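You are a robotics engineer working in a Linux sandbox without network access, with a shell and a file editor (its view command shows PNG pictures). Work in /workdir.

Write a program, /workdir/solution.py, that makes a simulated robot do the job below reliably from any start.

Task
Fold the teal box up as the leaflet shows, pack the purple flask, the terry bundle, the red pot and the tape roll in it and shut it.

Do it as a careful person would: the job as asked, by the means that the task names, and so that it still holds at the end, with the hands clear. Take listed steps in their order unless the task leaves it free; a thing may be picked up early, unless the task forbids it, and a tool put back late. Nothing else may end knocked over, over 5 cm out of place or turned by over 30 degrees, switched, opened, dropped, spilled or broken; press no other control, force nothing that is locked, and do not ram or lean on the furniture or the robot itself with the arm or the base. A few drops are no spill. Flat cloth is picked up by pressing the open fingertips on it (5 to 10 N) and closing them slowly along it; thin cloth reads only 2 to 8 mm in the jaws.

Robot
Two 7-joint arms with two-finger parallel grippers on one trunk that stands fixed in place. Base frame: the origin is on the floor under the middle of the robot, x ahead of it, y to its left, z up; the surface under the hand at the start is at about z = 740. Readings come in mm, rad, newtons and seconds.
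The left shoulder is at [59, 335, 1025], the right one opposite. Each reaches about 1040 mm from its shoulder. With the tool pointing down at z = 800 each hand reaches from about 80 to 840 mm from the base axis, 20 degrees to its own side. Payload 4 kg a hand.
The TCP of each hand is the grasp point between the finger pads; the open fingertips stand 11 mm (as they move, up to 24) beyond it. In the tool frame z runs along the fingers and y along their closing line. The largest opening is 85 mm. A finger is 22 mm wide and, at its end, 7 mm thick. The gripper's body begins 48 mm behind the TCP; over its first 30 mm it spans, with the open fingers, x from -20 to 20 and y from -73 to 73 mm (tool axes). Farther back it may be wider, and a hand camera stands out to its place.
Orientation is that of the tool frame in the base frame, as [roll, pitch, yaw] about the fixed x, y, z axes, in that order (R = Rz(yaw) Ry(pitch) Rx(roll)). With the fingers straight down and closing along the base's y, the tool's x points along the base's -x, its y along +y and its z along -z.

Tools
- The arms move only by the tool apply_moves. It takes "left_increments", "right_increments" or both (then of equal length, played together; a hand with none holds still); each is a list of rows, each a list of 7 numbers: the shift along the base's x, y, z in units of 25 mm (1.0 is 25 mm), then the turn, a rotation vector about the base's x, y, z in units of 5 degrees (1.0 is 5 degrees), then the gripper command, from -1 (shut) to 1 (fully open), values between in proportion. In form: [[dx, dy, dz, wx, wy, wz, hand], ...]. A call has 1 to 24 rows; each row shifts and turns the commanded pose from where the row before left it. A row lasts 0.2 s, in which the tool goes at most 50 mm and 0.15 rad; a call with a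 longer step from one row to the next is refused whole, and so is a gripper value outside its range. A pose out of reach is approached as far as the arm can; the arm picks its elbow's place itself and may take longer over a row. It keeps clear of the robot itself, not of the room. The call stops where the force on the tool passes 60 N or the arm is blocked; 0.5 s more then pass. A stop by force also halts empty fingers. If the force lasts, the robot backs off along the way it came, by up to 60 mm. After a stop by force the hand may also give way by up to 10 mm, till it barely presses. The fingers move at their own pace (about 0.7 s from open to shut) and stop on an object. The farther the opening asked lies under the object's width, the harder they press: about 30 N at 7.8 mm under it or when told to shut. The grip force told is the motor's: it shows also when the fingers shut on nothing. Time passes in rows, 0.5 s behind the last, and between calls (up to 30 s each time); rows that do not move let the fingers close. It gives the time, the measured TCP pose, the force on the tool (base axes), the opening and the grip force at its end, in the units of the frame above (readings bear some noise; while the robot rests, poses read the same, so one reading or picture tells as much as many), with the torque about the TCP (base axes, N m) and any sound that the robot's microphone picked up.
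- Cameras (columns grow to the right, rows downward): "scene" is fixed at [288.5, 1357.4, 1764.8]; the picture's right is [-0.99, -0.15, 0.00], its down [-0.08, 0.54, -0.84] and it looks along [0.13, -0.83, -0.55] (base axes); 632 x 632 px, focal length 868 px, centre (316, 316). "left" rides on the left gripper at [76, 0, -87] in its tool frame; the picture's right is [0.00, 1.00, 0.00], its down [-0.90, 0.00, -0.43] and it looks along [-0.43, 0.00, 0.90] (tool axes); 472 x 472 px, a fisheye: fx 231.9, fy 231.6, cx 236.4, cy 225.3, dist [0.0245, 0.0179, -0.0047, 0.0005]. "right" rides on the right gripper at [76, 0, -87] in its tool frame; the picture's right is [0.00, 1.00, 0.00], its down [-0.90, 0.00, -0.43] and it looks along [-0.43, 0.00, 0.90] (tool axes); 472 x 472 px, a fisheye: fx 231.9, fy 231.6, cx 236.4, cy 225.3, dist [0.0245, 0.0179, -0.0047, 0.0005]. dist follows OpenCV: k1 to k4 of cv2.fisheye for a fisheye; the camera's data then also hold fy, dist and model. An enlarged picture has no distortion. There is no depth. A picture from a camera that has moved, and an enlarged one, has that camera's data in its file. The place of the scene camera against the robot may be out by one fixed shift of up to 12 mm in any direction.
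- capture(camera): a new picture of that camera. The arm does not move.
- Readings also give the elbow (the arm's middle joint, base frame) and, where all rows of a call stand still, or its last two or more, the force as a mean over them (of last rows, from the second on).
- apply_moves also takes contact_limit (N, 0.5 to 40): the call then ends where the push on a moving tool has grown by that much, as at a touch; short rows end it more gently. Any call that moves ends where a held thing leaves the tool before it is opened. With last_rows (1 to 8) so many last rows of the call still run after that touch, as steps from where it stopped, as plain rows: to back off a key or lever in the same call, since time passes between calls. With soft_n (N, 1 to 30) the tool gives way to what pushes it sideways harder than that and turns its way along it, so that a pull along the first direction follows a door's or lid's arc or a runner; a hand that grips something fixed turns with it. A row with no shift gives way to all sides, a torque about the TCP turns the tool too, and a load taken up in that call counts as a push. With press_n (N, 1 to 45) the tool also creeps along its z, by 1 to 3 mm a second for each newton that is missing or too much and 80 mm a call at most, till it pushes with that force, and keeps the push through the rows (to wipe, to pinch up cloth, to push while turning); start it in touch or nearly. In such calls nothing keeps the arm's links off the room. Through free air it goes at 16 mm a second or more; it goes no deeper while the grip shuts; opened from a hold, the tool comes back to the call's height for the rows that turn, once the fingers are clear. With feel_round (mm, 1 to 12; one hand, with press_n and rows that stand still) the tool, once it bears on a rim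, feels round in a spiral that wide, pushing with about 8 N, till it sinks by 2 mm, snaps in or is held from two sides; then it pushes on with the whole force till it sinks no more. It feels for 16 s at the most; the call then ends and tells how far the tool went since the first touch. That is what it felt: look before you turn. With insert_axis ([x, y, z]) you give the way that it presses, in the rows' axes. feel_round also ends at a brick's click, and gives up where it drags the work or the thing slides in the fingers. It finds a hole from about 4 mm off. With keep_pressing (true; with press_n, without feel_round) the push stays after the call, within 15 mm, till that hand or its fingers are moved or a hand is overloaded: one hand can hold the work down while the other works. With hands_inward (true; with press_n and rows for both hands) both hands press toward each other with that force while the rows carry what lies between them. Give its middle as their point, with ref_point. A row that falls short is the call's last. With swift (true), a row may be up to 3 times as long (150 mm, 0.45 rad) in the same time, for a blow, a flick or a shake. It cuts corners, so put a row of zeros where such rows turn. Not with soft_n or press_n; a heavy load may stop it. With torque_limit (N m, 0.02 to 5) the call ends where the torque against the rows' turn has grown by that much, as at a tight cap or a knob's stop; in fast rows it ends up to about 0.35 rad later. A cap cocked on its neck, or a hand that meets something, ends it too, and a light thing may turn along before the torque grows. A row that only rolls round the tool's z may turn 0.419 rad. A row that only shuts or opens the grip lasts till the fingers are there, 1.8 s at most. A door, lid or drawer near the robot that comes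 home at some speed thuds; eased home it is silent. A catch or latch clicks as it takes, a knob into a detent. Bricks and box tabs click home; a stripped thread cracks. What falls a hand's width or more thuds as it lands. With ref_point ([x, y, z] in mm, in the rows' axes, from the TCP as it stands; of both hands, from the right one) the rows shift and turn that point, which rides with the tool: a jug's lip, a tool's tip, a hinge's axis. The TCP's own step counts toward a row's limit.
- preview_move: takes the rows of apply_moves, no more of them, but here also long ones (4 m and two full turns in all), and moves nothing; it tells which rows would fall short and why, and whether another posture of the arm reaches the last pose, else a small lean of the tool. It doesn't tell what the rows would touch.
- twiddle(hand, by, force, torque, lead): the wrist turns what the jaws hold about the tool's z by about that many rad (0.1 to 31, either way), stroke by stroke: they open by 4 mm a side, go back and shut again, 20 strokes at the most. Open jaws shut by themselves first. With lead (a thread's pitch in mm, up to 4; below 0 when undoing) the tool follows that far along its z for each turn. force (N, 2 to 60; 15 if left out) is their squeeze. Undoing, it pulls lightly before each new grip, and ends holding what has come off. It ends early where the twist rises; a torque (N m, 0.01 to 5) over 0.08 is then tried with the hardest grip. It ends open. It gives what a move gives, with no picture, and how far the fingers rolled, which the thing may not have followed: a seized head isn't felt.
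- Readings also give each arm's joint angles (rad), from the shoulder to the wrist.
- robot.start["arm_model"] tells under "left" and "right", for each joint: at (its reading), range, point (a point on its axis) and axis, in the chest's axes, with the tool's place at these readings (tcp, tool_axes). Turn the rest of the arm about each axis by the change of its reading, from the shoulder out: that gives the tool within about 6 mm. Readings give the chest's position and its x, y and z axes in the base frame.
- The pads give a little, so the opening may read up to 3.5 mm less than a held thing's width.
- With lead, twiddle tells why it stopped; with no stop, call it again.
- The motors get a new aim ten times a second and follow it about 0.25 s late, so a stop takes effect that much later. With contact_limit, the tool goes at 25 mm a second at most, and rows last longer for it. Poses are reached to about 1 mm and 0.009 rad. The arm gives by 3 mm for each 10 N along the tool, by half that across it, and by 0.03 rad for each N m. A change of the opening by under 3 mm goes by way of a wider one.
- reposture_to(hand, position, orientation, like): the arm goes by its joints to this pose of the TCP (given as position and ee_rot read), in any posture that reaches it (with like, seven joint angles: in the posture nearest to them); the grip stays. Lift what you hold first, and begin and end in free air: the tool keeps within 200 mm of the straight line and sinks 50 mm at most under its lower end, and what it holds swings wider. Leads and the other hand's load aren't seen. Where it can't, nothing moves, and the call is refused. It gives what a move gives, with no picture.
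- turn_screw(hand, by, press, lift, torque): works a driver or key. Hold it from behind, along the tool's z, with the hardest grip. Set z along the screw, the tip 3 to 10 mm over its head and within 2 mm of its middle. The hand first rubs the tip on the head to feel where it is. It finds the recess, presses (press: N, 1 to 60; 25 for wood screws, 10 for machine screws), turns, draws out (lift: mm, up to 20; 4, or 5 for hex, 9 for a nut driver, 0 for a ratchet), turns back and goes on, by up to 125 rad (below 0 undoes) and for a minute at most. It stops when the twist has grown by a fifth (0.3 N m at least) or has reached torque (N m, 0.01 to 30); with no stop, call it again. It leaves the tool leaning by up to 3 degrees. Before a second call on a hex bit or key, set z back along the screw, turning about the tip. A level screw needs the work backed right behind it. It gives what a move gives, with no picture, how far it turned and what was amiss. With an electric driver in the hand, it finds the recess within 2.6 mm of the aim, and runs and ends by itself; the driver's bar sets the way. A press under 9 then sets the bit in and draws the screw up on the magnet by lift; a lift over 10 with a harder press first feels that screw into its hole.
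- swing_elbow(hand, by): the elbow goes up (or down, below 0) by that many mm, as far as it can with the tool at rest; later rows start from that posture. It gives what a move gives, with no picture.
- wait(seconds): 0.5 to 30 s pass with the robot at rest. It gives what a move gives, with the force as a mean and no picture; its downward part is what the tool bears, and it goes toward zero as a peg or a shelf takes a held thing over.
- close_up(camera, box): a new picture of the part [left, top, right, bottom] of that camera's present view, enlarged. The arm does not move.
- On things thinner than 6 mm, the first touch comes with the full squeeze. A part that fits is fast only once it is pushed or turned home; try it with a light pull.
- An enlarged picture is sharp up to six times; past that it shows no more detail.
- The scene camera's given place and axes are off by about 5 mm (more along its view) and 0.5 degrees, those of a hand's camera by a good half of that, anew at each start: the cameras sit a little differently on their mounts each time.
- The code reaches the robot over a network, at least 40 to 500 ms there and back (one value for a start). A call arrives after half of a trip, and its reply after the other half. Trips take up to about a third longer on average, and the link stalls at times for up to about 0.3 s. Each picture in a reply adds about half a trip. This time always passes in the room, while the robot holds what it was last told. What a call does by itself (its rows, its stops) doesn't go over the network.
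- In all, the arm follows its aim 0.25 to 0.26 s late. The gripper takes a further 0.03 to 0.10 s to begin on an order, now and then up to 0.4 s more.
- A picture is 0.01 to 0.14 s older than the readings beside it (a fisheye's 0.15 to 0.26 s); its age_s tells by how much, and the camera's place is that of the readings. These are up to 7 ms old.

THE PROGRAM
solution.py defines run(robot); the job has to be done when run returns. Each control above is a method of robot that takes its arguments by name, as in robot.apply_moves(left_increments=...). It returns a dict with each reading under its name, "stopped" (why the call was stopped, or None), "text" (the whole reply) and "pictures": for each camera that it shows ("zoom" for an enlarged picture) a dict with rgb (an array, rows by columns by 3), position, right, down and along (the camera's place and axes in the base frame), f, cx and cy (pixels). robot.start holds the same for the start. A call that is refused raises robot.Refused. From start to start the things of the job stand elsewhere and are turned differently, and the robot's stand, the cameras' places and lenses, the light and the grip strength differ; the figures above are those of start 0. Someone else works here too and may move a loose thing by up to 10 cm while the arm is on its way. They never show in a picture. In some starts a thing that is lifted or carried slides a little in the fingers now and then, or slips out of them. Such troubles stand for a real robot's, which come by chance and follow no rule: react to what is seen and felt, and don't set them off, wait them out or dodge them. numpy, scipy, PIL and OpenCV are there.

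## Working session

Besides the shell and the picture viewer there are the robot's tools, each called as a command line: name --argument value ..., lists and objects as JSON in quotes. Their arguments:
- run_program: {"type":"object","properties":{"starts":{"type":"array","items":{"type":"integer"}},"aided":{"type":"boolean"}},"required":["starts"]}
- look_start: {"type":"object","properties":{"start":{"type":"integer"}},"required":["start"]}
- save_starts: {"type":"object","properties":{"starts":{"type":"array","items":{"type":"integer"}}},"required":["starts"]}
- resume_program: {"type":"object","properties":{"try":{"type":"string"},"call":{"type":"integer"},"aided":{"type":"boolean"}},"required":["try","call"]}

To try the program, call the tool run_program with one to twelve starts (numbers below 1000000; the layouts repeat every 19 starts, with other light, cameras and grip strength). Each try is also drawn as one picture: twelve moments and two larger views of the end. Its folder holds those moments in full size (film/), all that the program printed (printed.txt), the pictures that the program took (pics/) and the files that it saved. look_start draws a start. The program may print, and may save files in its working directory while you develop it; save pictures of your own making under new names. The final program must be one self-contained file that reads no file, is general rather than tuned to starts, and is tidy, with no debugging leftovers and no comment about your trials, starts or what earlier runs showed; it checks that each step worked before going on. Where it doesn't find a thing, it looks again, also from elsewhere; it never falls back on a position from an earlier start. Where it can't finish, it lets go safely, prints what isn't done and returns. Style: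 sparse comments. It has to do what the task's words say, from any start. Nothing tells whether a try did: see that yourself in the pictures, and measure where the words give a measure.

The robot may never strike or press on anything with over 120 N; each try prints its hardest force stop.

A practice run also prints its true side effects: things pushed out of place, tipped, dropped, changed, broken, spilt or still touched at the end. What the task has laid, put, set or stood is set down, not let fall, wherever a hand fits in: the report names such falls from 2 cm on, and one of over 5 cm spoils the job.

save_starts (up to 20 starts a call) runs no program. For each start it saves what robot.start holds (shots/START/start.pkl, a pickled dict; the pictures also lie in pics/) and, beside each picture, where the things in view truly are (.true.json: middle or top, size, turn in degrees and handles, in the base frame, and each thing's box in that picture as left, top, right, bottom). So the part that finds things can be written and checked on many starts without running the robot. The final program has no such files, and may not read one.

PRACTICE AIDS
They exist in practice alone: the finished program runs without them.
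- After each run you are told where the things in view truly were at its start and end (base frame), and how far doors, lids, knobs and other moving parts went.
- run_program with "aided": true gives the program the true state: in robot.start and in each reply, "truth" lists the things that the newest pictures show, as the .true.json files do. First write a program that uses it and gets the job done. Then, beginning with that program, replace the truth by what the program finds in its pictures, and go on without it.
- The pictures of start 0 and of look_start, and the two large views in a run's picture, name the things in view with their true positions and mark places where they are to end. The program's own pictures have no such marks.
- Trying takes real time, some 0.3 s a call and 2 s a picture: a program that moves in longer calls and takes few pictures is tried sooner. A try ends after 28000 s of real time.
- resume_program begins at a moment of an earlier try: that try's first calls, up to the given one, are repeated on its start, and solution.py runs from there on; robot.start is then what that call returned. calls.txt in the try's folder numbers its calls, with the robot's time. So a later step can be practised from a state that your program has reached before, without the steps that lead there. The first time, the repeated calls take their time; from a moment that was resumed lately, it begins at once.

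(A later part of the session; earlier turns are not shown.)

```bash
cd /workdir; cat src/c_room.py src/d_arms.py src/e_plan.py src/g_run.py
```

```text
GRID = np.stack(np.meshgrid(np.arange(120., 1000., 3.), np.arange(-720., 680., 3.), [TABLE], indexing='ij'), -1)[:, :, 0]


def from_above(view, image, height=0.):
    return view.sample(image, view.project(GRID + height * Z))


def thing_colour(view, name):
    """The pixels of a thing's own colour, and the least share of its silhouette that they fill."""
    red, yellow = view.red, view.yellow
    colour, share = {
        'purple flask': ((yellow < -.45) & (red > -.2), .15),
        'terry bundle': ((yellow < -.39) & (red < -.7), .25),
        'red pot': ((red > .2) & (yellow > -.3) & (yellow < .4), .07),
        'tape roll': ((yellow > .22) & (red < .2), .3),
    }[name]
    return colour & (view.light > 30), share


def find_thing(views, name, floor=0., near=None):
    """Where a thing lies, as (x, y, yaw), or None if it isn't plainly seen."""
    length, width, height, parts = THINGS[name]
    colours, shares = zip(*(thing_colour(view, name) for view in views))
    votes = [np.select([colour, view.table | view.teal, view.light > 110], [1., -1., .3]).astype(np.float32)
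             for view, colour in zip(views, colours)]

    def masks(place):
        for view in views:
            outlines = [view.project(to_base(place, part + floor * Z)).astype(np.float32) for part in parts]
            yield view.paint([cv2.convexHull(outline)[:, 0] for outline in outlines])

    def score(place):
        return sum(float((mask * vote).sum()) for mask, vote in zip(masks(place), votes))

    if near is None:
        seen = sum(from_above(view, colour, floor + height / 2) for view, colour in zip(views, colours))
        near = GRID.reshape(-1, 3)[cv2.GaussianBlur(seen, (0, 0), length / 9).argmax()]
    seeds = [(near[0], near[1], yaw) for yaw in (range(0, 360, 45) if length > width else [0])]
    place = max((climb(score, seed, (8, 8, 16), 2) for seed in seeds), key=lambda found: found[1])[0]
    place = climb(score, place, (2, 2, 4), 3)[0]
    for mask, colour, vote in zip(masks(place), colours, votes):
        inside = mask > 0
        if inside.sum() > 100 and colour[inside].mean() > shares[0] and (vote[inside] < 0).mean() < .36:
            return place
    return None


def find_table_edge(views, beyond):
    """The x at which the smooth table gives way to the floor, coming from x = `beyond` toward the robot."""
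    rough, count = 0., 0.
    for view in views:
        plain = (np.hypot(view.red, view.yellow) < .22) & (view.light > 12)
        plain = cv2.erode(from_above(view, plain), np.ones((5, 5))) > .9
        look = from_above(view, np.log(view.light + 1) - view.red - view.yellow)
        rough = rough + (plain * (abs(np.gradient(look, axis=0)) > .035)).sum(1)
        count = count + plain.sum(1)
    xs = GRID[:, 0, 0]
    edges = xs[(xs < beyond) & (count > 100) & (rough > .35 * count)]
    return edges.max() - 5 if len(edges) else None


def find_leaflet(views, beyond):
    """The leaflet's foot as (middle, direction away from the robot, half its length), or None."""
    paper = sum(from_above(view, (view.red + view.yellow < -.2) & (view.red > -.4)
                           & (view.light > .8 * np.median(view.light[view.table])), 3) for view in views) > .5
    paper &= GRID[..., 0] > beyond
    paper = cv2.morphologyEx(paper.astype(np.uint8), cv2.MORPH_OPEN, np.ones((3, 3)))
    _, labels, stats, _ = cv2.connectedComponentsWithStats(paper)
    paper = (paper > 0) & (stats[labels, cv2.CC_STAT_AREA] > 600)
    columns = np.flatnonzero(paper.any(0))
    front = GRID[paper.argmax(0)[columns], columns, :2]
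    front = front[(front[:, 0] < 880) & (front[:, 1] < 330)]
    if len(front) < 40:
        return None
    lines = [(angle, depth) for angle in np.arange(-30, 30.5, .5) for depth in (front @ ray(angle))[::4]]
    angle, depth = max(lines, key=lambda line: (abs(front @ ray(line[0]) - line[1]) < 3).sum())
    run = front[abs(front @ ray(angle) - depth) < 4] @ ray(angle + 90)
    if len(run) < 40:
        return None
    half = max(np.ptp(run) / 2, 420 - np.ptp(run) / 2)
    return depth * ray(angle) + (run.max() + run.min()) / 2 * ray(angle + 90), angle, half


# ---------------------------------------------------------------- moving

ORIGIN = (0., 0., 0.)
ROLL_RANGE = (-205, 135)
WRIST_BEHIND_TIP = 333.


def pose(u, v, z, az, lean=(0, 0), w=0, push=(0, 0, 0)):
    """A hand's pose: its fingertips, the side its camera is on, its lean, its opening, and the push (N) it gives."""
    return np.array([u, v, z, az, *lean, w, *push], float)


def raised(p, z):
    return np.r_[p[:2], z, p[3:7], 0, 0, 0]


def tool_axes(p):
    return spin((-p[5], p[4], 0), 1) @ spin(Z, p[3]) @ np.diag([1., -1., -1.])


def aside(p, y):
    """The pose shifted along the closing line of its fingers."""
    return np.r_[p[:3] + y * tool_axes(p)[:, 1], p[3:]]


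def tcp(p):
    return p[:3] - tool_axes(p)[:, 2] * tip_length(p[6])


def increments(path):
    """The rows of apply_moves that lead through these poses."""
    return [np.r_[(tcp(b) - tcp(a)) / 25, Rotation.from_matrix(tool_axes(b) @ tool_axes(a).T).as_rotvec(degrees=True) / 5,
                  np.clip(b[6] / 42.5 - 1, -1, 1)].round(5).tolist() for a, b in zip(path, path[1:])]


def hand_points(p):
    """Corners of the fingers, the knuckles, the body and the camera."""
    half = p[6] / 2
    corners = [(11, half + 7, 0), (-11, half + 7, 0), (11, half + 14, -24), (-11, half + 14, -24),
               (20, min(half + 26, 73), -51), (-20, min(half + 26, 73), -51), (100, 25, -95), (-58, 65, -100)]
    return np.array([(x, y * s, z) for x, y, z in corners for s in (-1, 1)]) @ tool_axes(p).T + p[:3]


class Arms:
    """Moves the hands through poses that are given in a frame lying on the table."""

    def __init__(self, robot):
        self.robot, self.now, self.model = robot, robot.start, robot.start['arm_model']
        self.clicks = 0
        self.aim = {hand: np.r_[0, 0, 0, az, 0, 0, min(self.opening(hand), 85.)] for hand, az in zip(HANDS, (-180, 180))}
        self.shoulder = {hand: np.add(self.model[hand]['point'][1], self.now['chest position']) for hand in HANDS}
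        for hand in HANDS:
            self.resync(hand)

    def note(self, reply):
        self.now = reply
        self.clicks += str(reply.get('heard', '')).count('click')

    def wait(self, seconds):
        self.note(self.robot.wait(seconds=seconds))

    def opening(self, hand):
        return self.now[hand + '_opening']

    def force(self, hand, place=ORIGIN):
        return np.array(self.now.get(hand + '_mean force', self.now[hand + '_ft_force'])) @ spin(Z, place[2])

    def measured(self, hand):
        axes = Rotation.from_euler('xyz', self.now[hand + '_ee_rot']).as_matrix()
        az, w = self.aim[hand][[3, 6]]
        up = -axes[:, 2]
        lean = up[:2] * np.degrees(1 / np.sinc(np.arccos(min(up[2], 1.)) / np.pi))
        x = spin((-lean[1], lean[0], 0), -1) @ axes[:, 0]
        az += (np.degrees(np.arctan2(x[1], x[0])) - az + 180) % 360 - 180
        return np.r_[self.now[hand + '_position'] + axes[:, 2] * tip_length(w), az, lean, w]

    def resync(self, hand):
        self.aim[hand] = self.measured(hand)

    def where(self, hand, place=ORIGIN):
        """The measured fingertips with the commanded turn and opening."""
        aim = self.aim[hand]
        lean = np.r_[aim[4:6], 0] @ spin(Z, place[2])
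        return pose(*from_base(place, self.measured(hand)[:3]), aim[3] - place[2], lean[:2], aim[6])

    def give(self, hand):
        """How far the fingertips give way for each newton, in the arm's present posture."""
        model, tip = self.model[hand], self.measured(hand)
        turn, shift, levers = np.eye(3), np.array(self.now['chest position'], float), []
        for axis, point, zero, angle in zip(model['axis'], model['point'], model['at'], self.now[hand + '_joint angles']):
            levers.append(np.cross(turn @ axis, tip[:3] - turn @ point - shift))
            joint = spin(axis, np.degrees(angle - zero))
            turn, shift = turn @ joint, shift + turn @ (point - joint @ point)
        levers, z = np.array(levers), tool_axes(tip)[:, 2]
        return levers.T @ levers / 1e6 + .18 * np.eye(3) + .12 * np.outer(z, z)

    def move(self, place, step=30., still=0, touch=None, **ways):
        """Play each named hand's poses, then `still` rows at rest. With `touch` (N), tells whether it touched."""
        turn, goals = spin(Z, place[2]), {}
        for hand, way in ways.items():
            give = self.give(hand) @ turn
            goals[hand] = [np.r_[to_base(place, p[:3]) + give @ p[7:], p[3] + place[2], turn[:2, :2] @ p[4:6], p[6]]
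                           for p in np.atleast_2d(way)]
        return self.play(goals, step, still, touch)

    def play(self, goals, step, still, touch):
        paths = {hand: [self.aim[hand]] for hand in goals}
        for i in range(max(map(len, goals.values())) + still):
            legs = {hand: (paths[hand][-1], way[min(i, len(way) - 1)]) for hand, way in goals.items()}
            count = max(max(np.linalg.norm(tcp(b) - tcp(a)) / step, np.linalg.norm(b[3:6] - a[3:6]) / 7.5)
                        for a, b in legs.values())
            for hand, (a, b) in legs.items():
                paths[hand] += list(np.linspace(a, b, max(int(np.ceil(count - 1e-6)), 1) + 1)[1:])
        total = min(map(len, paths.values())) - 1
        for first in range(0, total, 24):
            options = {hand + '_increments': increments(path[first:first + 25]) for hand, path in paths.items()}
            if touch:
                options['contact_limit'] = touch
            try:
                self.note(self.robot.apply_moves(**options))
            except self.robot.Refused as refusal:
                raise Trouble(f'a move was refused: {refusal}')
            stop = self.now['stopped']
            slid = re.search(r'row (\d+).*left the tool', stop or '')
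            last = min(first + (int(slid[1]) if slid else 24), total)
            self.aim.update({hand: path[last] for hand, path in paths.items()})
            halt = stop or next((key for key in self.now if 'out of reach' in key), None)
            if not halt:
                continue
            rest = {hand: [aim] for hand, aim in self.aim.items()}
            for hand in HANDS if stop else goals:
                self.resync(hand)
            if slid:
                # Card that slides between the fingers stops a call too; the caller checks what it holds.
                return self.play(rest | {hand: path[last:] for hand, path in paths.items()}, step, 0, touch)
            if touch and stop:
                return True
            raise Trouble(halt)
        return False


# ---------------------------------------------------------------- where the box has to lie

class Crease:
    """A flat panel that the right fingers lift by its edge while the left ones hold the blank down."""

    def __init__(self, hinge, out, width, holder=None, overfold=0, dwell=0, least=0):
        self.hinge, self.out, self.width = np.array(hinge, float), np.array(out, float), width
        self.holder, self.overfold, self.dwell, self.least = holder, overfold, dwell, least
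        self.az = np.degrees(np.arctan2(out[1], out[0]))

    def finger(self, reach, z, inward=0., upward=0.):
        """The right hand with the face of its shut fingers `reach` from the hinge."""
        return pose(*(self.hinge + self.out * (reach + 11)), z, self.az, push=(*(-inward * self.out), upward))


CREASES = {
    ('side', -1): Crease((-84, 40), (-1, 0), 51, pose(46, 40, 3, 0, (8, 20)), 148, 12, 78),
    ('side', 1): Crease((84, 40), (1, 0), 51, pose(-46, 40, 3, -180, (-8, 20)), 148, 12, 78),
    ('wing', -1): Crease((-79.5, -230), (-1, 0), 42.5, pose(28, -230, 4.5, 0, (-3, 33)), 165, 3, 86),
    ('wing', 1): Crease((79.5, -230), (1, 0), 42.5, pose(-28, -230, 4.5, -180, (-10, 33)), 165, 3, 86),
    'flap': Crease((0, -308), (0, -1), 43, pose(0, -185, 4, -180, (-8, 28)), 130, 1, 55),
}
FRONT = Crease((0, 89), (0, 1), 106)
BACK_HOLD = pose(0, -35, 3, -90, (0, -15))
MIDDLE_HOLD = pose(0, 5, 7, -90, (0, -28))
FRONT_HOLD = pose(0, 40, 3, -180, (0, 20))
STEP_POSES = {
    **{name: [('left', crease.holder), ('right', crease.finger(crease.width + 6, 0)), ('right', crease.finger(-40, 15))]
       for name, crease in CREASES.items()},
    'back ears': [('left', FRONT_HOLD)] + [('right', pose(u, -141, 11, -90, (0, -8), 10)) for u in (-130, 130)],
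    'front ears': [('right', BACK_HOLD)] + [('left', pose(u, v, 11, 90, (0, 8), 10))
                                            for u, v in ((-130, 141), (130, 141), (80, 62))],
    'front wall': [('left', pose(0, 212, 0, 90)), ('left', pose(0, 60, 48, 90)), ('left', pose(48, 86, 13, 0, (8, 0)))],
    'lid': [('right', pose(0, -320, 20, 0, (0, -25), 36)), ('left', pose(40, -50, 5, -90, w=50))],
}
BEFORE_LATCH = [('side', -1), ('side', 1), 'back ears', 'front ears', 'front wall']
AFTER_LATCH = [('wing', -1), ('wing', 1), 'flap', 'lid']
PLACES = np.stack(np.meshgrid(np.arange(320., 640, 6), np.arange(-280., 61, 17), np.arange(-24., 17, 4)), -1).reshape(-1, 3)


def carry(places, points):
    """Box points in the base frame, for many places at once."""
    points = np.atleast_2d(points)
    flat = (points[:, 0] + 1j * points[:, 1]) * np.exp(1j * np.radians(places[:, 2:])) + places[:, :1] + 1j * places[:, 1:2]
    return np.stack([flat.real, flat.imag, 0 * flat.real + points[:, 2] + TABLE], -1)


def discs(name, place):
    """Centres and radius of the discs that cover a thing."""
    length, width = THINGS[name][:2]
    if length == width:
        return np.array([place[:2]]), width / 2
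    return place[:2] + np.outer([-1, 0, 1], ray(place[2])) * (length - width + 8) / 2, width / 2 + 4


def crowding(step, places, name, spot):
    """The gap between a thing and the ground that a step needs."""
    zones = ((160, -385, 160), (82, 0, 230)) if step in BEFORE_LATCH else ((160, -385, -140), (105, -140, 125))
    centres, radius = discs(name, spot)
    local = (centres @ [1, 1j] - places[:, :1] - 1j * places[:, 1:2]) * np.exp(-1j * np.radians(places[:, 2:]))
    gaps = [np.hypot(np.maximum(abs(local.real) - half, 0), local.imag - np.clip(local.imag, back, front))
            for half, back, front in zones]
    return np.min(gaps, axis=(0, 2)) - radius


class Room:
    """The table's near edge, the leaflet and the shoulders, and the margins that they leave."""

    def __init__(self, edge, leaflet, shoulder):
        self.edge, self.leaflet, self.shoulder = edge, leaflet, shoulder

    def leaflet_gap(self, points):
        middle, angle, half = self.leaflet
        flat = points[..., :2] - middle
        return np.maximum(.72 * (points[..., 2] - TABLE) - flat @ ray(angle), abs(flat @ ray(angle + 90)) - half - 5).min(-1)

    def stretch(self, hand, places, p):
        wrist = carry(places, p[:3] - WRIST_BEHIND_TIP * tool_axes(p)[:, 2])[:, 0]
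        return np.linalg.norm(wrist - self.shoulder[hand], axis=1)

    def pose_margin(self, hand, places, p):
        stretch = self.stretch(hand, places, p)
        return np.min([718 - stretch, stretch - 250, self.leaflet_gap(carry(places, hand_points(p))) - 5], axis=0)

    def margin(self, step, places, folds):
        frames = panel_frames(ORIGIN, folds)
        card = np.vstack([panel[3][::4] @ frames[name][0].T + frames[name][1] for name, panel in PANELS.items()])
        resting = [(-84, 89, 0), (-84, -89, 0), (-55, -300, 0)]
        margins = [self.pose_margin(hand, places, p) for hand, p in STEP_POSES[step]]
        margins += [self.leaflet_gap(carry(places, card - TABLE * Z)) - 8, carry(places, resting)[..., 0].min(1) - self.edge - 10]
        if step in CREASES:
            # The fingers must come down clearly on the table or clearly off it.
            crease = CREASES[step]
            rim = carry(places, np.r_[crease.hinge + crease.out * (crease.width + 5), 0])[:, 0, 0]
            margins.append(abs(rim - self.edge) - 13)
        return np.min(margins, axis=0)

    def best_place(self, step, place, folds, things):
        """Where this step, and if possible the following ones, has most room."""
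        group = BEFORE_LATCH if step in BEFORE_LATCH else AFTER_LATCH
        cost = -4 * np.minimum(self.margin(step, PLACES, folds), 10)
        for later in group[group.index(step):]:
            cost -= 1.5 * np.clip(self.margin(later, PLACES, folds), -12, 12)
            if later in CREASES:
                cost += .06 * np.maximum(self.stretch('left', PLACES, CREASES[later].holder) - 560, 0)
        for name, spot in things.items():
            cost += 25 * (crowding(step, PLACES, name, spot) < 14)
        cost += .02 * np.hypot(*(PLACES[:, :2] - place[:2]).T) + .1 * abs(PLACES[:, 2] - place[2]) + .15 * abs(PLACES[:, 2] + 4)
        return PLACES[cost.argmin()]




def persevere(job, title, step, args):
    for attempt in range(5):
        try:
            step(*args, attempt)
            return True
        except Trouble as trouble:
            print(f'Trouble with "{title}": {trouble}')
        for _ in range(2):
            try:
                job.back_off()
                break
            except Trouble as trouble:
                print(f'Trouble in backing off: {trouble}')
    return False


def run(robot):
    job = Job(robot)
    steps = list(job.steps())
    for done, step in enumerate(steps):
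        if not persevere(job, *step):
            print('Not done:', ', '.join(title for title, _, _ in steps[done:]))
            return
    print('The box is folded, packed and shut.')
```

```bash
cd /workdir; sed -n 1,300p src/f_job.py
```

```text
# ---------------------------------------------------------------- the job

SLOTS = {'purple flask': (-34, 16, 90), 'terry bundle': (34, -39, 90), 'red pot': (-24, -56, 90), 'tape roll': (27, 40, 90)}
CARRY = 72.
FRONT_RAISED, FRONT_ROLLED, FRONT_LATCHED = (dict(front=front, top=top, inner=inner) for front, top, inner in (
    (48., 38., 12.), (51., 52., 60.), (90., 86., 94.)))
FRONT_SHAPES = [dict(front=front, top=0., inner=0.) for front in (0., 8., 16., 24., 32.)] + [FRONT_RAISED, FRONT_ROLLED]
LID_SHAPES = [dict(back=back, lid=lid) for back in (30., 45., 60., 75.) for lid in (0., 15., 30., 45., 60.)] + [
    dict(back=88., lid=lid, flap=flap) for lid, flap in ((55., 60.), (65., 60.), (72., 45.), (75., 85.), (82., 85.), (91., 87.))]


def any_angle(name):
    return [{name: angle} for angle in np.arange(0., 121, 6)]


def front_edge(wall, roll, reach=48.):
    """(v, z) of a point on the inner wall, with the front wall and its roll at these angles."""
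    return (89, 1.5) + 51.3 * ray(wall) + 6.7 * ray(wall + roll / 2) + reach * ray(wall + roll)


def astride(v, z, w, lean=0):
    """The left hand astride the front wall, placed by the face of its inner finger."""
    return aside(pose(48, v, z, 0, (8, lean), w), -w / 2)


def lid_point(back, lid, reach=168., flap=0., beyond=0.):
    """(v, z) of a point on the lid, or `beyond` its end on the flap."""
    return ((89, 1.5) + 51 * ray(back) + reach * ray(back + lid) + beyond * ray(back + lid + flap)) * (-1, 1)


class Job:
    def __init__(self, robot):
        self.robot, self.arms = robot, Arms(robot)
        self.cameras = {hand: Camera(robot.start['pictures'][hand]) for hand in HANDS}
        self.place, self.room, self.carrying = None, None, False
        self.folds, self.things, self.holding = {}, {}, {}

    # -- looking

    def look(self, *hands):
        self.arms.wait(.5)
        for hand in HANDS:
            if self.arms.where(hand)[2] > 60 and np.linalg.norm(self.arms.force(hand)) < 2.5:
                self.arms.resync(hand)
        return [View(self.cameras[hand], self.robot.capture(camera=hand)['pictures'][hand], self.arms.opening(hand)) for hand in hands]

    def fit(self, views, place, shapes):
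        shape = max(shapes, key=lambda shape: sum(view.agreement(panel_frames(place, {**self.folds, **shape})) for view in views))
        folds = {**self.folds, **shape}
        loose = [name for name in (*CREASES, 'back', 'lid') if name in folds] + ['front'] * (folds.get('top') == 0)
        place, folds, spread, count = fit_box(views, place, folds, loose)
        frames = panel_frames(place, folds)
        inside = np.concatenate([view.votes[view.paint(view.faces(frames)[1], .5) > 0] for view in views])
        if count < 30 or (spread > (2.5, 1.2, .6)).any() or (inside < -.9).sum() > .04 * (inside > .9).sum():
            return False
        self.place = place
        self.folds.update({name: folds[name] for name in shape})
        return True

    def locate(self, *hands, shapes=({},)):
        """Find the box afresh, and which of these sets of folds it shows."""
        views = self.look(*hands)
        if not self.fit(views, self.place, shapes):
            views += self.look(*(hand for hand in HANDS if hand not in hands))
            if not any(self.fit(views, search_box(views, self.folds, self.place, span), shapes)
                       for span in ((20, 20, 8), (100, 100, 30))):
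                raise Trouble('the box is not in plain view')
        return views

    def confirm(self, hand, shapes=({},)):
        """Look at the box while the other hand holds it."""
        before = self.place
        view = self.locate(hand, shapes=shapes)[0]
        if (abs(self.place - before) > (9, 9, 4)).any():
            raise Trouble('the box has moved')
        return view

    def note_things(self, views):
        for name in THINGS:
            spot = find_thing(views, name)
            if spot is not None:
                self.things[name] = spot

    def survey(self, attempt):
        x = 440 + 35 * attempt
        self.arms.move(ORIGIN, left=pose(x, 230, 250, -180, w=85), right=pose(x, -160 - 20 * attempt, 260, 180, w=85))
        views = self.look(*HANDS)
        self.place = search_box(views, {}, (500, -140, -10), (130, 160, 40))
        x, y = np.clip(self.place[:2], (380, -300), (500, 50))
        self.arms.move(ORIGIN, left=pose(x - 20, y + 200, 190, 0), right=pose(x - 20, y - 170, 190, 0))
        views += self.look(*HANDS)
        errors = [camera.error for camera in self.cameras.values()]
        self.place, _, _, count = fit_box(views, self.place, {}, errors=errors)
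        start = self.robot.start
        wide = views + [View(self.cameras[hand], start['pictures'][hand], start[hand + '_opening']) for hand in HANDS]
        edge, leaflet = find_table_edge(wide, self.place[0] - 60), find_leaflet(wide, self.place[0] + 60)
        if count < 300 or edge is None or leaflet is None:
            raise Trouble("the blank, the table's edge or the leaflet is not in plain view")
        self.room = Room(edge, leaflet, self.arms.shoulder)
        self.note_things(views)

    # -- small moves

    def move(self, **options):
        return self.arms.move(self.place, **options)

    def bearable(self, hand, push):
        """The push, cut down to what the arm's give allows."""
        return push * min(1, 26 / np.linalg.norm(self.arms.give(hand) @ spin(Z, self.place[2]) @ push))

    def hold(self, hand, spot, bias=(0, 0), force=36.):
        """Press the card to the table with shut fingers."""
        if self.holding.get(hand) is spot:
            return
        self.move(**{hand: [raised(spot, 110), raised(spot, spot[2] + 5)]})
        self.holding[hand] = spot
        self.move(**{hand: [spot, np.r_[spot[:7], self.bearable(hand, force * np.r_[bias, -1])]]}, step=5, still=2)
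        if self.arms.force(hand)[2] < 10:
            raise Trouble('the holding fingers do not press on the card')

    def release(self, hand, w):
        here = self.arms.where(hand)
        here[6] = w
        self.arms.move(ORIGIN, still=2, **{hand: here})

    def withdraw(self, *hands, z=130):
        """Take the hands straight up."""
        here = {hand: self.arms.where(hand) for hand in hands}
        pressing = [hand for hand in hands if self.holding.pop(hand, None) is not None]
        if pressing:
            self.arms.move(ORIGIN, step=14, **{hand: [here[hand], raised(here[hand], here[hand][2] + 14)] for hand in pressing})
        low = {hand: raised(p, z) for hand, p in here.items() if p[2] < z - 25}
        if low:
            self.arms.move(ORIGIN, **low)

    def stand_by(self, **rolls):
        """Take the named hands to their own ends of the box, and roll them there."""
        x, y, yaw = self.place
        spots = {'left': (min(x, 470), max(y + 230, 40), 160),
                 'right': (np.clip(x, 440, 520), *((y - 400, 240) if self.folds.get('back') else (y - 290, 170)))}
        ways = {}
        self.withdraw(*rolls)
        for hand, az in rolls.items():
            old = self.arms.aim[hand][3]
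            ways[hand] = [pose(*spots[hand], old), pose(*spots[hand], old if az is None else az + yaw)]
        self.arms.move(ORIGIN, **ways)

    def slide_flat(self, places):
        """Slide the blank under a finger at each of its ends; it lags them a little."""
        ways = {}
        for hand, point in (('left', (0, 175, 0)), ('right', (40, -292, 0))):
            track = carry(places, point)[:, 0, :2]
            home = self.arms.shoulder[hand][:2] - track
            distance = np.linalg.norm(home, axis=1).max()
            lean = home[len(home) // 2] / distance * np.clip((distance - 620) / 5, 0, 35)
            az = np.clip(self.arms.aim[hand][3], *((-180, 90) if hand == 'left' else (-90, 180)))
            pull = (track[-1] - track[-2]) / (np.linalg.norm(track[-1] - track[-2]) + .1)
            ways[hand] = [pose(*point, 4, az, lean, push=(*(3.5 * pull * (i > 0)), -10)) for i, point in enumerate(track)]
        for z in (130, 10):
            self.arms.move(ORIGIN, **{hand: raised(way[0], z) for hand, way in ways.items()})
        self.holding = {hand: way[0] for hand, way in ways.items()}
        self.arms.move(ORIGIN, step=10, still=1, **{hand: way[:1] * 2 + way for hand, way in ways.items()})
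        self.withdraw(*HANDS)

    def slide_tray(self, places):
        """Slide the box through these places by its front wall."""
        grip = pose(0, 86, 30, -180)
        self.stand_by(left=grip[3], right=None)
        self.pinch_front(grip)
        self.arms.move(ORIGIN, step=12, still=1, left=[pose(*carry(place[None], grip[:3])[0, 0, :2], grip[2], grip[3] + place[2])
                                                       for place in places])
        self.release('left', 32)

    def drag(self, goal):
        self.withdraw(*HANDS)
        if self.folds.get('front', 0) > 80:
            self.slide_tray(np.linspace(self.place, goal, 9))
        else:
            self.slide_flat(np.linspace(self.place, goal + .17 * (goal - self.place), 9))
        self.place = goal
        self.stand_by(left=None)
        self.note_things(self.locate('right', 'left'))

    def make_room(self, step):
        """Slide the box to where the hands can do this step, and put aside what lies in the way."""
        for _ in range(6):
            here = self.place[None]
            gaps = {name: crowding(step, here, name, spot)[0] for name, spot in self.things.items()}
            free = min(gaps.values(), default=9) > 3
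            if free and -26 < self.place[2] < 19 and self.room.margin(step, here, self.folds)[0] >= 0:
                return
            goal = self.room.best_place(step, self.place, self.folds, self.things)
            way = np.linspace(self.place, goal, 6)
            for name, spot in list(self.things.items()):
                gap = crowding(step, way, name, spot)
                if gap[-1] < 8 or gap.min() < min(gaps[name], 0) - 4:
                    self.put_aside(name)
            if (abs(goal - self.place) > (5, 8, 2)).any():
                self.drag(goal)
            elif free:
                return
        raise Trouble('there is no room to work in')

    # -- folding

    def lift_edge(self, hand, crease, force, top=32):
        """Press on the cut edge and take it up by friction, so that the crease keeps a bend. Tells whether it held."""
        finger, width = crease.finger, crease.width
        self.move(**{hand: finger(width + 6, 4)})
        self.move(**{hand: [finger(width + 6, 0, 0, -3), finger(width, 0, 1, -3), finger(width, 0, force, -4)]}, step=3, still=2)
        force += np.clip(force - self.arms.force(hand, self.place)[:2] @ crease.out, -5, 5)
        way = []
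        for angle in range(0, top + 1, 4):
            c, s = ray(angle)
            bend = min(angle / 15, 1) * 220 / width
            way.append(finger(width * c + 1.5 * s, 1.5 + width * s - 1.5 * c, force * c + bend * s, bend * c - force * s))
        self.move(**{hand: way}, step=4, still=2)
        held = np.linalg.norm(self.arms.force(hand)) > 2.5
        self.move(**{hand: [finger(width * .9, width * .45), finger(width + 6, width * .35), finger(width + 6, 1.5)]}, step=8)
        return held

    def push_over(self, crease, overfold):
        finger, width = crease.finger, crease.width

        def behind(angle):
            c, s = ray(angle)
            if angle <= 90:
                return finger(width * c + 1.5 * s, max(width * s - 7.5, 1), np.interp(angle, (10, 35, 70), (13, 9, 5)))
            return finger((width - 9) * c + 1.5 * s, 1.5 + (width - 9) * s - 1.5 * c, 220 / width * s, 220 / width * c)

        self.move(right=[finger(width, 1), behind(10)], step=5)
        self.move(right=[behind(angle) for angle in np.linspace(15, overfold, 27)], still=2)
        self.arms.wait(crease.dwell)
        self.move(right=[behind(angle) for angle in np.linspace(overfold, 95, 7)] + [finger(26, width - 9), finger(26, 120)])

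    def fold(self, name, attempt):
        crease = CREASES[name]
        if attempt:
            self.inspect(name)
            if self.folds[name] >= crease.least:
                return
        self.make_room(name)
        self.stand_by(left=crease.holder[3], right=crease.az)
        self.move(left=raised(crease.holder, 130), right=crease.finger(crease.width, 130))
        self.hold('left', crease.holder, .25 * crease.out)
        self.confirm('right')
        self.move(right=[crease.finger(crease.width + 6, z) for z in (70, 4)])
        force = min(16, .65 * self.arms.force('left')[2]) + attempt
        if self.folds.get(name, 0) < 9 and not any(self.lift_edge('right', crease, force + more) for more in (0, -2, 2.5)):
            raise Trouble('the fingers slid off the edge')
        self.push_over(crease, crease.overfold + 3 * attempt)
        self.inspect(name)
        if self.folds[name] < crease.least:
            raise Trouble(f'it stands at only {self.folds[name]:.0f} degrees')

    def inspect(self, name):
        crease = CREASES[name]
        self.stand_by(left=None)
        self.move(right=crease.finger(-120, 130))
        self.note_things(self.locate('right', 'left', shapes=any_angle(name)))

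    def fold_ear(self, hand, su, sv):
        """Sweep the ear in with the opening fingers, then pinch it back against its side."""
        def inner(u, v, z, w):
            return pose(su * (u + w / 2), sv * v, z, 90 * sv, (0, 8 * sv), w)

        self.move(**{hand: [inner(125, 141, 100, 10), inner(125, 141, 11, 10)]})
        self.move(**{hand: [inner(*p) for p in ((99, 141, 11, 20), (76, 136, 11, 30), (76, 136, 11, 30), (60, 120, 11, 46),
                                                (50, 102, 11, 54), (44, 90, 11, 54), (44, 75, 16, 54), (48, 62, 21, 50))]}, step=7)
        self.move(**{hand: [inner(86.5 - w, 62, 25, w) for w in (36, 30, 24, 18, 13)]}, still=3)
        self.move(**{hand: [inner(62, 62, 25, 25), inner(52, 62, 25, 35)]
                     + [inner(44, v, z, 52) for v, z in ((62, 25), (80, 25), (105, 25), (105, 100))]}, step=12)

    def fold_ears(self, sv, attempt):
        hand, other, spot = ('left', 'right', BACK_HOLD) if sv > 0 else ('right', 'left', FRONT_HOLD)
        self.make_room('front ears' if sv > 0 else 'back ears')
        self.stand_by(**{hand: 90 * sv, other: spot[3]})
        self.hold(other, spot, force=25)
        for su in (-1, 1):
            for tried in range(3):
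                self.move(**{hand: pose(45 * su, 125 * sv, 120, 90 * sv, (0, 8 * sv), 30)})
                self.folds['ear', su, sv] = ear_angle(self.confirm(hand), self.place, self.folds, su, sv)
                if self.folds['ear', su, sv] > 76:
                    break
                if tried == 2:
                    raise Trouble('an ear does not stay folded')
                self.fold_ear(hand, su, sv)
                self.folds['ear', su, sv] = 88.

    def inspect_front(self):
        self.withdraw('left')
        self.move(left=pose(0, 110, 140, 90))
        self.confirm('left', FRONT_SHAPES)

    def raise_front(self):
        def face(v, z):
            return pose(0, v + 11, z, 90)

        for force in (10, 12.5, 8.5, 11):
            if self.folds['front'] < 5:
```

```bash
cd /workdir; sed -n 300,600p src/f_job.py; cat dev/tail.py
```

```text
            if self.folds['front'] < 5:
                self.move(left=face(201, 70))
                self.lift_edge('left', FRONT, force, 44)
                self.inspect_front()
        if self.folds['front'] < 5:
            raise Trouble('the fingers slid off the edge')
        self.move(left=[face(206, 100), face(206, 3)])
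        self.move(left=[face(188, 1.5)] + [face(*(front_edge(a, min(a, 20)) - (np.interp(a, (20, 60), (6, 1)), 13)))
                                           for a in range(8, 69, 4)] + [face(105, 85)], step=7, still=1)
        arc = [(75, 20), (85, 20)] + [(90, roll) for roll in range(22, 105, 8)]
        self.move(left=[face(*(front_edge(a, roll, 38) + 2 * ray(a + roll - 90) - (3, 0))) for a, roll in arc]
                  + [face(50, 48)], step=8, still=12)
        self.move(left=[face(*p) for p in ((55, 70), (75, 82), (100, 85), (135, 80), (160, 80), (160, 130))], step=12)

    def roll_front(self):
        if self.folds['inner'] < 40:
            self.move(left=[astride(165, 130, 40, 12), astride(165, 70, 40, 12)])
            way = [astride(*p, 12) for p in ((130, 72, 50), (100, 76, 60), (70, 76, 66), (56, 66, 70), (52, 54, 70))]
        else:
            self.move(left=[astride(85, 130, 70, 25), astride(85, 66, 70, 25)])
            way = [astride(58, 66, 64, 25), astride(50, 60, 50, 25), astride(50, 52, 50, 16)]
        self.folds.update(FRONT_ROLLED)
        self.move(left=way, step=8)
        self.move(left=[astride(*p) for p in ((50, 42, 60, 8), (51, 31, 52, 4), (54, 23, 42, 2), (60, 16, 32))], step=5)

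    def squeeze_front(self):
        """Rising as they shut, the fingers draw the tabs up off the floor and bring them over their slots."""
        for _ in range(3):
            self.move(left=[astride(64, 13, 27), astride(68, 13, 23)], still=1)
            self.move(left=[astride(72, 15, 19), astride(76, 18, 15)] + [astride(86, z, 0) for z in range(20, 31, 2)], still=1)
            if self.arms.opening('left') < 12:
                self.move(left=self.arms.where('left', self.place), still=1)
                return
        raise Trouble('the inner wall is stuck')

    def press_tabs(self, force):
        """Press on the wall's top and ease the grip, so that the tabs drop into their slots."""
        spot, aside_wall = pose(-55, 84, 57, -90, (-12, 0)), pose(-55, 5, 110, -90, (-12, -10))
        self.withdraw('right', z=100)
        self.move(right=[aside_wall, raised(spot, 100)])
        self.hold('right', spot, force=force)
        for w in (5, 9, 14):
            if not self.arms.clicks:
                self.release('left', w)
        self.withdraw('right', z=110)
        self.move(right=aside_wall)

    def fold_front(self, attempt):
        if not self.arms.clicks:
            if not attempt:
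                self.make_room('front wall')
            self.stand_by(left=90, right=MIDDLE_HOLD[3])
            self.hold('right', MIDDLE_HOLD)
            self.inspect_front()
            if not self.folds['top']:
                self.raise_front()
                self.inspect_front()
            if not self.folds['top']:
                raise Trouble('it did not come up')
            self.roll_front()
            for force in (32, 38, 44):
                self.hold('right', MIDDLE_HOLD)
                self.squeeze_front()
                if not self.arms.clicks:
                    self.press_tabs(force)
                if self.arms.clicks:
                    break
            self.release('left', 40)
        self.stand_by(left=None, right=None)
        self.note_things(self.locate('left', 'right', shapes=(FRONT_ROLLED, FRONT_LATCHED)))
        if self.folds['front'] < 80:
            self.arms.clicks = 0
            raise Trouble('the tabs did not stay in their slots')

    def pinch_front(self, grip):
        back = -tool_axes(grip)[:, 2]
        clear = np.r_[grip[:3] + 70 * back, grip[3:6], 32, 0, 0, 0]
        self.move(left=[raised(clear, 140), clear, np.r_[grip[:6], 32, 0, 0, 0]])
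        self.move(left=grip, still=3)
        if not 6 < self.arms.opening('left') < 14:
            raise Trouble('the front wall is not between the fingers')

    def raise_lid(self, attempt):
        def on_flap(back, flap, w, beyond=20):
            return pose(0, *lid_point(back, 0, 168, flap, beyond), 0, (0, back + flap - 90), w)

        if not attempt:
            self.make_room('lid')
        self.stand_by(left=-180, right=0)
        self.pinch_front(pose(0, 86, 30, -180))
        back, flap = self.folds.get('back', 0), self.folds['flap']
        self.move(right=on_flap(back, flap, 36, 130))
        self.confirm('right')
        self.move(right=on_flap(back, flap, 36))
        self.move(right=on_flap(back, flap, 0), still=2)
        if self.arms.opening('right') < 1.5:
            raise Trouble('the flap is not between the fingers')
        self.move(right=[on_flap(a, np.interp(a, (35, 90), (flap, 20)), 0) for a in np.linspace(back, 90, 19)], still=20)
        self.move(right=[on_flap(a, np.interp(a, (55, 90), (50, 20)), 0) for a in range(85, 54, -5)])
        self.move(right=[on_flap(55, 50, 40)] * 3 + [on_flap(55, 50, 40, 90)])
        self.release('left', 32)
        self.folds.update(back=32., lid=0., flap=50.)
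        self.stand_by(left=None, right=None)
        self.note_things(self.locate('left', 'right', shapes=any_angle('back')))
        if self.folds['back'] < 18:
            raise Trouble('it sank back')

    # -- packing

    def floor_at(self, spot):
        return 3. * (abs(from_base(self.place, (*spot[:2], 0))[:2]) < 84).all()

    def best_grip(self, name, spot):
        """The left hand's pose on a thing, in the thing's frame, with most room round it."""
        length, width = THINGS[name][:2]
        others = [discs(other, place) for other, place in self.things.items() if other != name]
        frames = panel_frames(self.place, self.folds)
        card = np.vstack([panel[3] @ frames[n][0].T + frames[n][1] for n, panel in PANELS.items()])
        card = card[card[:, 2] > TABLE + 12]
        options = []
        for az in np.arange(-360, 361, 180 if length > width else 20) - np.round(spot[2] / 180) * 180:
            if not ROLL_RANGE[0] <= az + spot[2] <= ROLL_RANGE[1]:
                continue
            for tilt, cant, slack in product((0, -10, 10, -20, 20), (0, -8, 8), (24, 12)):
                z = self.floor_at(spot) + 4 + .19 * abs(tilt) + .5 * abs(cant)
                grip = pose(0, 0, z, az, tilt * ray(az) + cant * ray(az + 90), width + slack)
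                points = to_base(spot, hand_points(grip))
                gaps = [np.linalg.norm(points[:8, None, :2] - centres, axis=2).min() - radius for centres, radius in others]
                gaps += [np.linalg.norm(points[:12, None] - card, axis=2).min(initial=99) - 8]
                margin = self.room.pose_margin('left', np.array([spot]), grip)[0]
                awkward = .25 * abs(tilt) + .8 * abs(cant) + .01 * abs(az + spot[2] + 150) - .4 * slack
                options.append((3 * min(margin, 5) + min(gaps + [12]) - awkward, grip))
        return max(options, key=lambda option: option[0])[1]

    def spot_thing(self, name):
        """Look for a thing from where the left hand is, then from several places over the table."""
        x, y = self.things.get(name, (480, 200))[:2]
        for station in (None, (min(x, 620), y, 190, -180), (*self.place[:2], 200, -180), (450, 230, 260, -180),
                        (520, 200, 230, -90), (430, 400, 260, -180), (430, -100, 280, -180)):
            if station:
                self.withdraw('left')
                self.arms.move(ORIGIN, left=pose(*station))
            views = self.look('left')
            self.note_things(views)
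            spot = find_thing(views, name)
            if spot is not None:
                return find_thing(views, name, self.floor_at(spot), spot) if self.floor_at(spot) else spot
        raise Trouble(f'the {name} is nowhere to be seen')

    def bear(self, name, spot, way, **options):
        touched = self.arms.move(spot, left=way, **options)
        if self.arms.opening('left') < self.arms.aim['left'][6] + 2.5:
            self.carrying = False
            del self.things[name]
            raise Trouble(f'the {name} has slipped out of the fingers')
        return touched

    def pick(self, name):
        """Lift a thing with the left hand; returns the hand's pose on it, in the thing's frame."""
        length, width, height, _ = THINGS[name]
        self.withdraw('left')
        spot = self.things[name] if name in self.things else self.spot_thing(name)
        for _ in range(4):
            grip = self.best_grip(name, spot)
            self.arms.move(spot, left=[raised(grip, 120), raised(grip, 75)])
            old, spot = spot, self.spot_thing(name)
            symmetry = 1e-3 if length == width else 180 if name == 'terry bundle' else 360
            spot[2] += np.round((old[2] - spot[2]) / symmetry) * symmetry
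            if np.hypot(*(spot - old)[:2]) < 15 and abs(spot[2] - old[2]) < 20 and self.arms.where('left')[2] < 90:
                break
        else:
            raise Trouble(f'the {name} keeps moving')
        self.arms.move(spot, left=raised(grip, 58 if self.floor_at(spot) else height + 12))
        if self.arms.move(spot, left=grip, touch=6):
            raise Trouble(f'the fingers met something beside the {name}')
        grip[6] = width - 16
        self.arms.move(spot, left=grip, still=3)
        if self.arms.opening('left') < grip[6] + 2.5:
            raise Trouble(f'the {name} is not between the fingers')
        self.carrying = True
        self.bear(name, spot, raised(grip, grip[2] + CARRY), step=16)
        return grip

    def set_down(self, name, grip, spot):
        z = 4 + .19 * np.hypot(*grip[4:6]) + self.floor_at(spot)
        self.bear(name, spot, raised(grip, grip[2] + CARRY), step=20)
        self.bear(name, spot, raised(grip, z + 52), step=16)
        self.bear(name, spot, raised(grip, z - 8), touch=4)
        self.let_go()
        self.things[name] = np.array(spot, float)

    def let_go(self):
        self.release('left', self.arms.opening('left') + 9)
        self.carrying = False
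        self.arms.move(ORIGIN, left=raised(self.arms.where('left'), 110), step=16)

    def put_aside(self, name):
        self.stand_by(right=None)
        grip = self.pick(name)
        spots = np.stack(np.meshgrid(np.arange(self.room.edge + 90, 640, 15), np.arange(200., 341, 14)), -1).reshape(-1, 2)
        gaps = [np.linalg.norm(spots - place[:2], axis=1) for other, place in self.things.items() if other != name]
        merit = np.min(gaps + [np.full(len(spots), 125.)], axis=0) - .05 * np.linalg.norm(spots - (450, 270), axis=1)
        self.set_down(name, grip, (*spots[merit.argmax()], self.arms.where('left')[3] - grip[3]))

    def look_inside(self):
        """The packed things that do not lie in their places."""
        self.withdraw('left')
        self.move(left=pose(0, 30, 150, np.clip(self.arms.where('left', self.place)[3], -180, 90), w=70))
        views = self.locate('left')
        self.note_things(views)
        astray = []
        for name, slot in SLOTS.items():
            spot = to_base(self.place, (*slot[:2], 0))
            found = find_thing(views, name, 3, spot)
            if found is None or np.hypot(*(found - spot)[:2]) > 11:
                astray.append(name)
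        return astray

    def pack(self, name, attempt):
        self.stand_by(right=None)
        grip = self.pick(name)
        u, v, yaw = SLOTS[name]
        if name == 'purple flask':
            az = (yaw + grip[3] + 180) % 360 - 180
        else:
            az = 90 if grip[4:6] @ ray(grip[3]) * v < 0 else -90
        self.set_down(name, grip, (*to_base(self.place, (u, v, 0))[:2], self.place[2] + az - grip[3]))
        if name in self.look_inside():
            raise Trouble(f'the {name} is not in its place')

    # -- shutting

    def shut(self, attempt):
        def behind(back, lid, reach, lean, w, force=0.):
            inward = ray(back + lid + 90) * (-1, 1)
            return aside(pose(0, *(lid_point(back, lid, reach) - 1.5 * inward), 0, (0, -lean), w,
                              (0, *(force * inward))), w / 2 + 5)

        def face(v, z, lean=0):
            return pose(0, v + 11, z, -90, (0, lean))

        self.stand_by(left=-180, right=0)
        if self.inspect_lid():
            return
        grip = pose(-50, 86, 38, -180, (-43, 0))
        self.pinch_front(grip)
        self.move(right=[pose(0, -350, 240, 0, (0, -45)), behind(30, 0, 150, 55, 0)])
        self.move(right=[behind(a, np.interp(a, (50, 90), (0, 10)), 150, np.interp(a, (30, 90), (55, 40)), 0) for a in range(35, 91, 5)])
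        self.move(right=[behind(90, a, np.interp(a, (10, 40), (150, 70)), 45, np.interp(a, (10, 40), (0, 78)), 2) for a in range(15, 46, 5)]
                  + [behind(90, 45, 70, 48, 78, 3), behind(90, 52, 70, 44, 78, 3)], still=1)
        self.move(left=[pose(-50, 86, 38, -180, (-43, 0), 26)] * 2 + [pose(-81, 86, 71, -180, (-43, 0), 26),
                  pose(-81, 156, 81, -180, (-43, 0)), pose(-40, 170, 90, -90, (0, 15)), pose(0, 160, 72, -90, (0, 10))])
        self.move(right=[behind(90, a, 70, np.interp(a, (45, 72), (48, 33)), 78, 3) for a in (55, 60, 65, 70, 72)], still=1)
        self.move(left=[face(115, 64), face(90, 60), face(75, 59)], step=6, still=1)
        self.move(right=[behind(90, a, 70, 31, 78, 7) for a in (75, 78, 81)], left=[face(76, 58), face(78, 58), face(80, 58)], still=2)
        self.move(left=[face(100, 62), face(100, 110), face(40, 110, 10), face(40, 85, 10)])
        self.move(left=face(45, 52, 10), right=behind(90, 88, 70, 29, 78, 3), step=4, still=2)
        here = self.arms.where('right', self.place)
        self.move(right=[here + np.r_[0, v, z, [0] * 7] for v, z in ((-10, 15), (-50, 100))])
        self.move(left=[face(45, 70, 10), face(100, 150, 10)], step=8)
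        self.folds.update(LID_SHAPES[-1])
        self.stand_by(right=None)
        if not self.inspect_lid():
            raise Trouble('it has sprung open')

    def inspect_lid(self):
        """Tells whether the lid is shut."""
        self.move(left=[pose(-40, 200, 170, -180), pose(-70, 110, 170, -180)])
        self.locate('left', 'right', shapes=LID_SHAPES)
        return self.folds['back'] + self.folds['lid'] > 174

    def steps(self):
        yield 'look round', self.survey, ()
        for su, which in ((-1, 'near'), (1, 'far')):
            yield f'fold the {which} side', self.fold, (('side', su),)
        yield 'fold the back ears', self.fold_ears, (-1,)
        yield 'fold the front ears', self.fold_ears, (1,)
        yield 'fold the front wall', self.fold_front, ()
        for su, which in ((-1, 'near'), (1, 'far')):
            yield f'fold the {which} wing', self.fold, (('wing', su),)
        yield 'fold the flap', self.fold, ('flap',)
        yield 'raise the back wall', self.raise_lid, ()
        for name in SLOTS:
            yield f'pack the {name}', self.pack, (name,)
        yield 'shut the lid', self.shut, ()

    def back_off(self):
        """Set down what is carried, let go of the card and take the hands up."""
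        if self.carrying:
            self.arms.move(ORIGIN, left=raised(self.arms.where('left'), 0), touch=4)
            self.let_go()
        for hand in sorted(HANDS, key=self.holding.__contains__):
            if self.arms.opening(hand) > 1.5 and hand not in self.holding:
                self.release(hand, min(self.arms.opening(hand) + 14, 85))
            self.withdraw(hand)
        self.look()
# ---- dev harness
import sys, pickle, time, base64, traceback, zlib
class Proxy:
    def __init__(s, r): s.r = r; s.start = r.start; s.Refused = r.Refused; s.n = N0; s.T = {}; s.log = []; s.new = {}; s.t = 0
    def __getattr__(s, k):
        f = getattr(s.r, k)
        def g(**kw):
            r = f(**kw); s.n += 1; s.t = r.get('t', s.t)
            T = {t['name'].replace('teal box ', ''): t for t in r.get('truth', []) or []}
            if k == 'capture': s.T.update(T); s.new.update(T)
            s.log.append(dict(n=s.n, call=k, truth=T if k == 'capture' else None, r={a: b for a, b in r.items() if a not in ('pictures', 'truth')}, cam=kw.get('camera')))
            if 'left the tool' in str(r.get('stopped')): print('   LEFT', s.n)
            if r.get('heard'): print('   heard', r['heard'], 'call', s.n)
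            return r
        return g
def fmt(v, d=1): return '[' + ' '.join(f'{x:.{d}f}' for x in v) + ']'
SHORT = {'left side': ('side', 1), 'right side': ('side', -1), 'left lid wing': ('wing', 1), 'right lid wing': ('wing', -1), 'lid flap': 'flap', 'back wall': 'back', 'lid': 'lid', 'front wall': 'front', 'wall top': 'top', 'inner wall': 'inner',
         'left front ear': ('ear', 1, 1), 'right front ear': ('ear', -1, 1), 'left back ear': ('ear', 1, -1), 'right back ear': ('ear', -1, -1)}
def nm(k): return k if isinstance(k, str) else k[0][0] + ''.join('+' if x > 0 else '-' for x in k[1:])
def true_place(T):
    PIV = {'left side': (84, 0), 'right side': (-84, 0), 'front wall': (0, 89), 'back wall': (0, -89)}
    t = T.get('teal box')
    if not t: return None
    A = [(0, 0)] + [p for n, p in PIV.items() if n in T]; B = [t['centre'][:2]] + [T[n]['pivot'][:2] for n in PIV if n in T]
    A = np.array(A, float); B = np.array(B, float); a = (A - A.mean(0)) @ [1, 1j]; c = (B - B.mean(0)) @ [1, 1j]
    th = np.degrees(np.angle((c * a.conj()).sum() + 8000 * np.exp(1j * np.radians(t['yaw'] % 360 - 180))))
    return np.r_[B.mean(0) - spin(Z, th)[:2, :2] @ A.mean(0), th]
class Dev(Job):
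    seen = {}
    def look(s, *hands):
        s.robot.new = {} if len(hands) and not getattr(s, 'inloc', 0) == 2 else s.robot.new
        if getattr(s, 'inloc', 0): s.inloc = 2
        v = super().look(*hands)
        for l in s.robot.log[-len(hands):] if hands else []: l['state'] = dict(place=s.place, folds=dict(s.folds), step=getattr(s, 'title', ''))
        return v
    def report(s, tag=''):
        T = s.robot.new; p = true_place(T); o = ''
        for n, t in sorted(T.items()):
            if 'now' in t and abs(t['now'] - s.seen.get(n, 0)) > 1.8: s.seen[n] = t['now']; o += f" {nm(SHORT[n])}={t['now']:.0f}"
        if p is not None:
            e = s.place - p
            if np.abs(e[:2]).max() > 1.4 or abs(e[2]) > .7 or T['teal box']['tilt'] > 1: o += f" ERR{fmt(e)} tilt{T['teal box']['tilt']}"
        if o or tag: print(f'   @{s.robot.n}{tag}{o}')
    def locate(s, *hands, **kw):
        s.inloc = 1
        try: v = super().locate(*hands, **kw)
        finally: s.inloc = 0
        s.report(''.join(f' est {nm(k)}={s.folds[k]:.0f}' for k in kw.get('shapes', [{}])[0] if k not in ('top', 'inner'))); return v
    def peek(s, tag, *hands):
        s.look(*hands); s.report(' ' + tag + ' ' + ' '.join(f'{h[0]}{fmt(s.arms.where(h, s.place)[:3])}F{fmt(s.arms.force(h, s.place))}w{s.arms.opening(h)}' for h in hands))
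    def move(s, **kw):
        r = super().move(**kw)
        if TRACE and any(k in getattr(s, 'title', '') for k in TSTEP.split(',')):
            s.robot.new = {}
            for c in TRACE.split(','): s.robot.capture(camera=c)
            s.report(' L%d ' % sys._getframe(1).f_lineno + ' '.join(f'{h[0]}{fmt(s.arms.where(h, s.place)[:3])}F{fmt(s.arms.force(h, s.place), 0)}w{s.arms.opening(h)}' for h in HANDS if h in kw))
        return r
    def drag(s, goal):
        p = s.place.copy(); super().drag(goal); print('   drag', fmt(goal - p, 0), 'got', fmt(s.place - p, 0), 'at', fmt(s.place, 0))
    def lift_edge(s, h, c, grip, *a):
        n = len(s.robot.log); F = s.arms.force('left' if h == 'right' else 'right')[2]
        try: return super().lift_edge(h, c, grip, *a)
        finally:
          if h == 'left' or np.linalg.norm(s.robot.log[-2]['r'][h + '_ft_force']) < 4: print(f'   hold {F:.0f} grip {grip:.0f}', *(fmt(np.array(l['r'][h + '_ft_force']) @ spin(Z, s.place[2]), 0) for l in [l for l in s.robot.log[n:] if l['call'] == 'apply_moves'][1:-1]))
    def look_inside(s):
        r = super().look_inside(); T = s.robot.new; p = true_place(T)
        if p is not None: print('   in', *(n[:5] + fmt(from_base(p, T[n]['centre']), 0) for n in SLOTS if n in T and abs(from_base(p, T[n]['centre'])[:2]).max() < 85), 'astray', len(r))
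        return r
    def put_aside(s, name): print('   aside', name); super().put_aside(name)
    def state(s):
        a = s.arms
        return dict(cameras={h: c.__dict__ for h, c in s.cameras.items()}, place=s.place, room=s.room and s.room.__dict__, folds=s.folds, things=s.things, holding=s.holding, aim=a.aim, model=a.model, shoulder=a.shoulder, clicks=a.clicks, seen=s.seen,
                    more={k: v for k, v in s.__dict__.items() if k not in ('robot', 'arms', 'cameras', 'room', 'holding')})
    def mark(s, title):
        MARKS[title] = (s.robot.n, pickle.dumps(s.state()))
        pickle.dump(dict(log=s.robot.log, marks=MARKS), open('log.pkl', 'wb'))
MARKS = {}
def restore(robot):
    d = pickle.loads(zlib.decompress(base64.b64decode(STATE))); j = Dev.__new__(Dev); j.robot = robot; a = j.arms = Arms.__new__(Arms)
    a.robot = robot; a.now = robot.r.start if 'left_position' in robot.r.start else robot.wait(seconds=.5)
    a.aim, a.model, a.shoulder, a.clicks = d['aim'], d['model'], d['shoulder'], d['clicks']; j.cameras = {}
    for h, c in d['cameras'].items(): j.cameras[h] = Camera.__new__(Camera); j.cameras[h].__dict__ = c
    j.room = Room(**d['room']); j.place, j.folds, j.things, j.seen = d['place'], d['folds'], d['things'], d['seen']
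    j.carrying = False; j.__dict__.update(d.get('more', {}))
    j.holding = {h: next((q for q in (BACK_HOLD, FRONT_HOLD) if (q == p).all()), p) for h, p in d['holding'].items()}
    return j
def run(robot):
    robot = Proxy(robot); job = restore(robot) if STATE else Dev(robot); on = not STATE
    try:
        if 'experiment' in globals(): return experiment(job)
        for title, step, args in job.steps():
            on = on or title == FIRST
            if not on: continue
            job.mark(title); job.title = title
            if title == LAST: return
            print(f'{title.replace("fold the ", "")} @{robot.n}', end='')
            for attempt in range(TRIES):
                try: step(*args, attempt); break
                except Trouble as e:
                    print('  TROUBLE', str(e)[:150], '@', robot.n, traceback.extract_tb(e.__traceback__)[1].name, [f.lineno for f in traceback.extract_tb(e.__traceback__)[1:4]]); job.back_off()
            else: return
            if title == 'look round': job.robot.new = job.robot.T; job.report(f' {fmt(job.place)} edge {job.room.edge} leaf {fmt(job.room.leaflet[0], 0)} {job.room.leaflet[1]} {job.room.leaflet[2]:.0f} things {len(job.things)} ' + ' '.join(fmt(c.error) for c in job.cameras.values()))
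    except Exception: traceback.print_exc()
    finally: job.mark('end'); print('end', robot.n, robot.t)
```

```bash
cd /workdir; ls pics | head -80; ls runs | tail -20; ls start0/pics; df -h . | tail -1; nproc
```

```text
all_left.png
all_right.png
all_scene.png
blank.png
leaf.png
m.png
o.png
s17.png
tops.png
035_start8
036_start8
037_start8
038_start0
038_start5
039_start19
039_start25
041_start20
041_start22
041_start25
041_start28
041_start32
042_start21
042_start22
042_start23
042_start25
042_start26
042_start28
042_start29
042_start32
000_left.json
000_left.png
000_right.json
000_right.png
000_scene.json
000_scene.png
/dev/vda        252G  1.7G   80G   3% /
2
```

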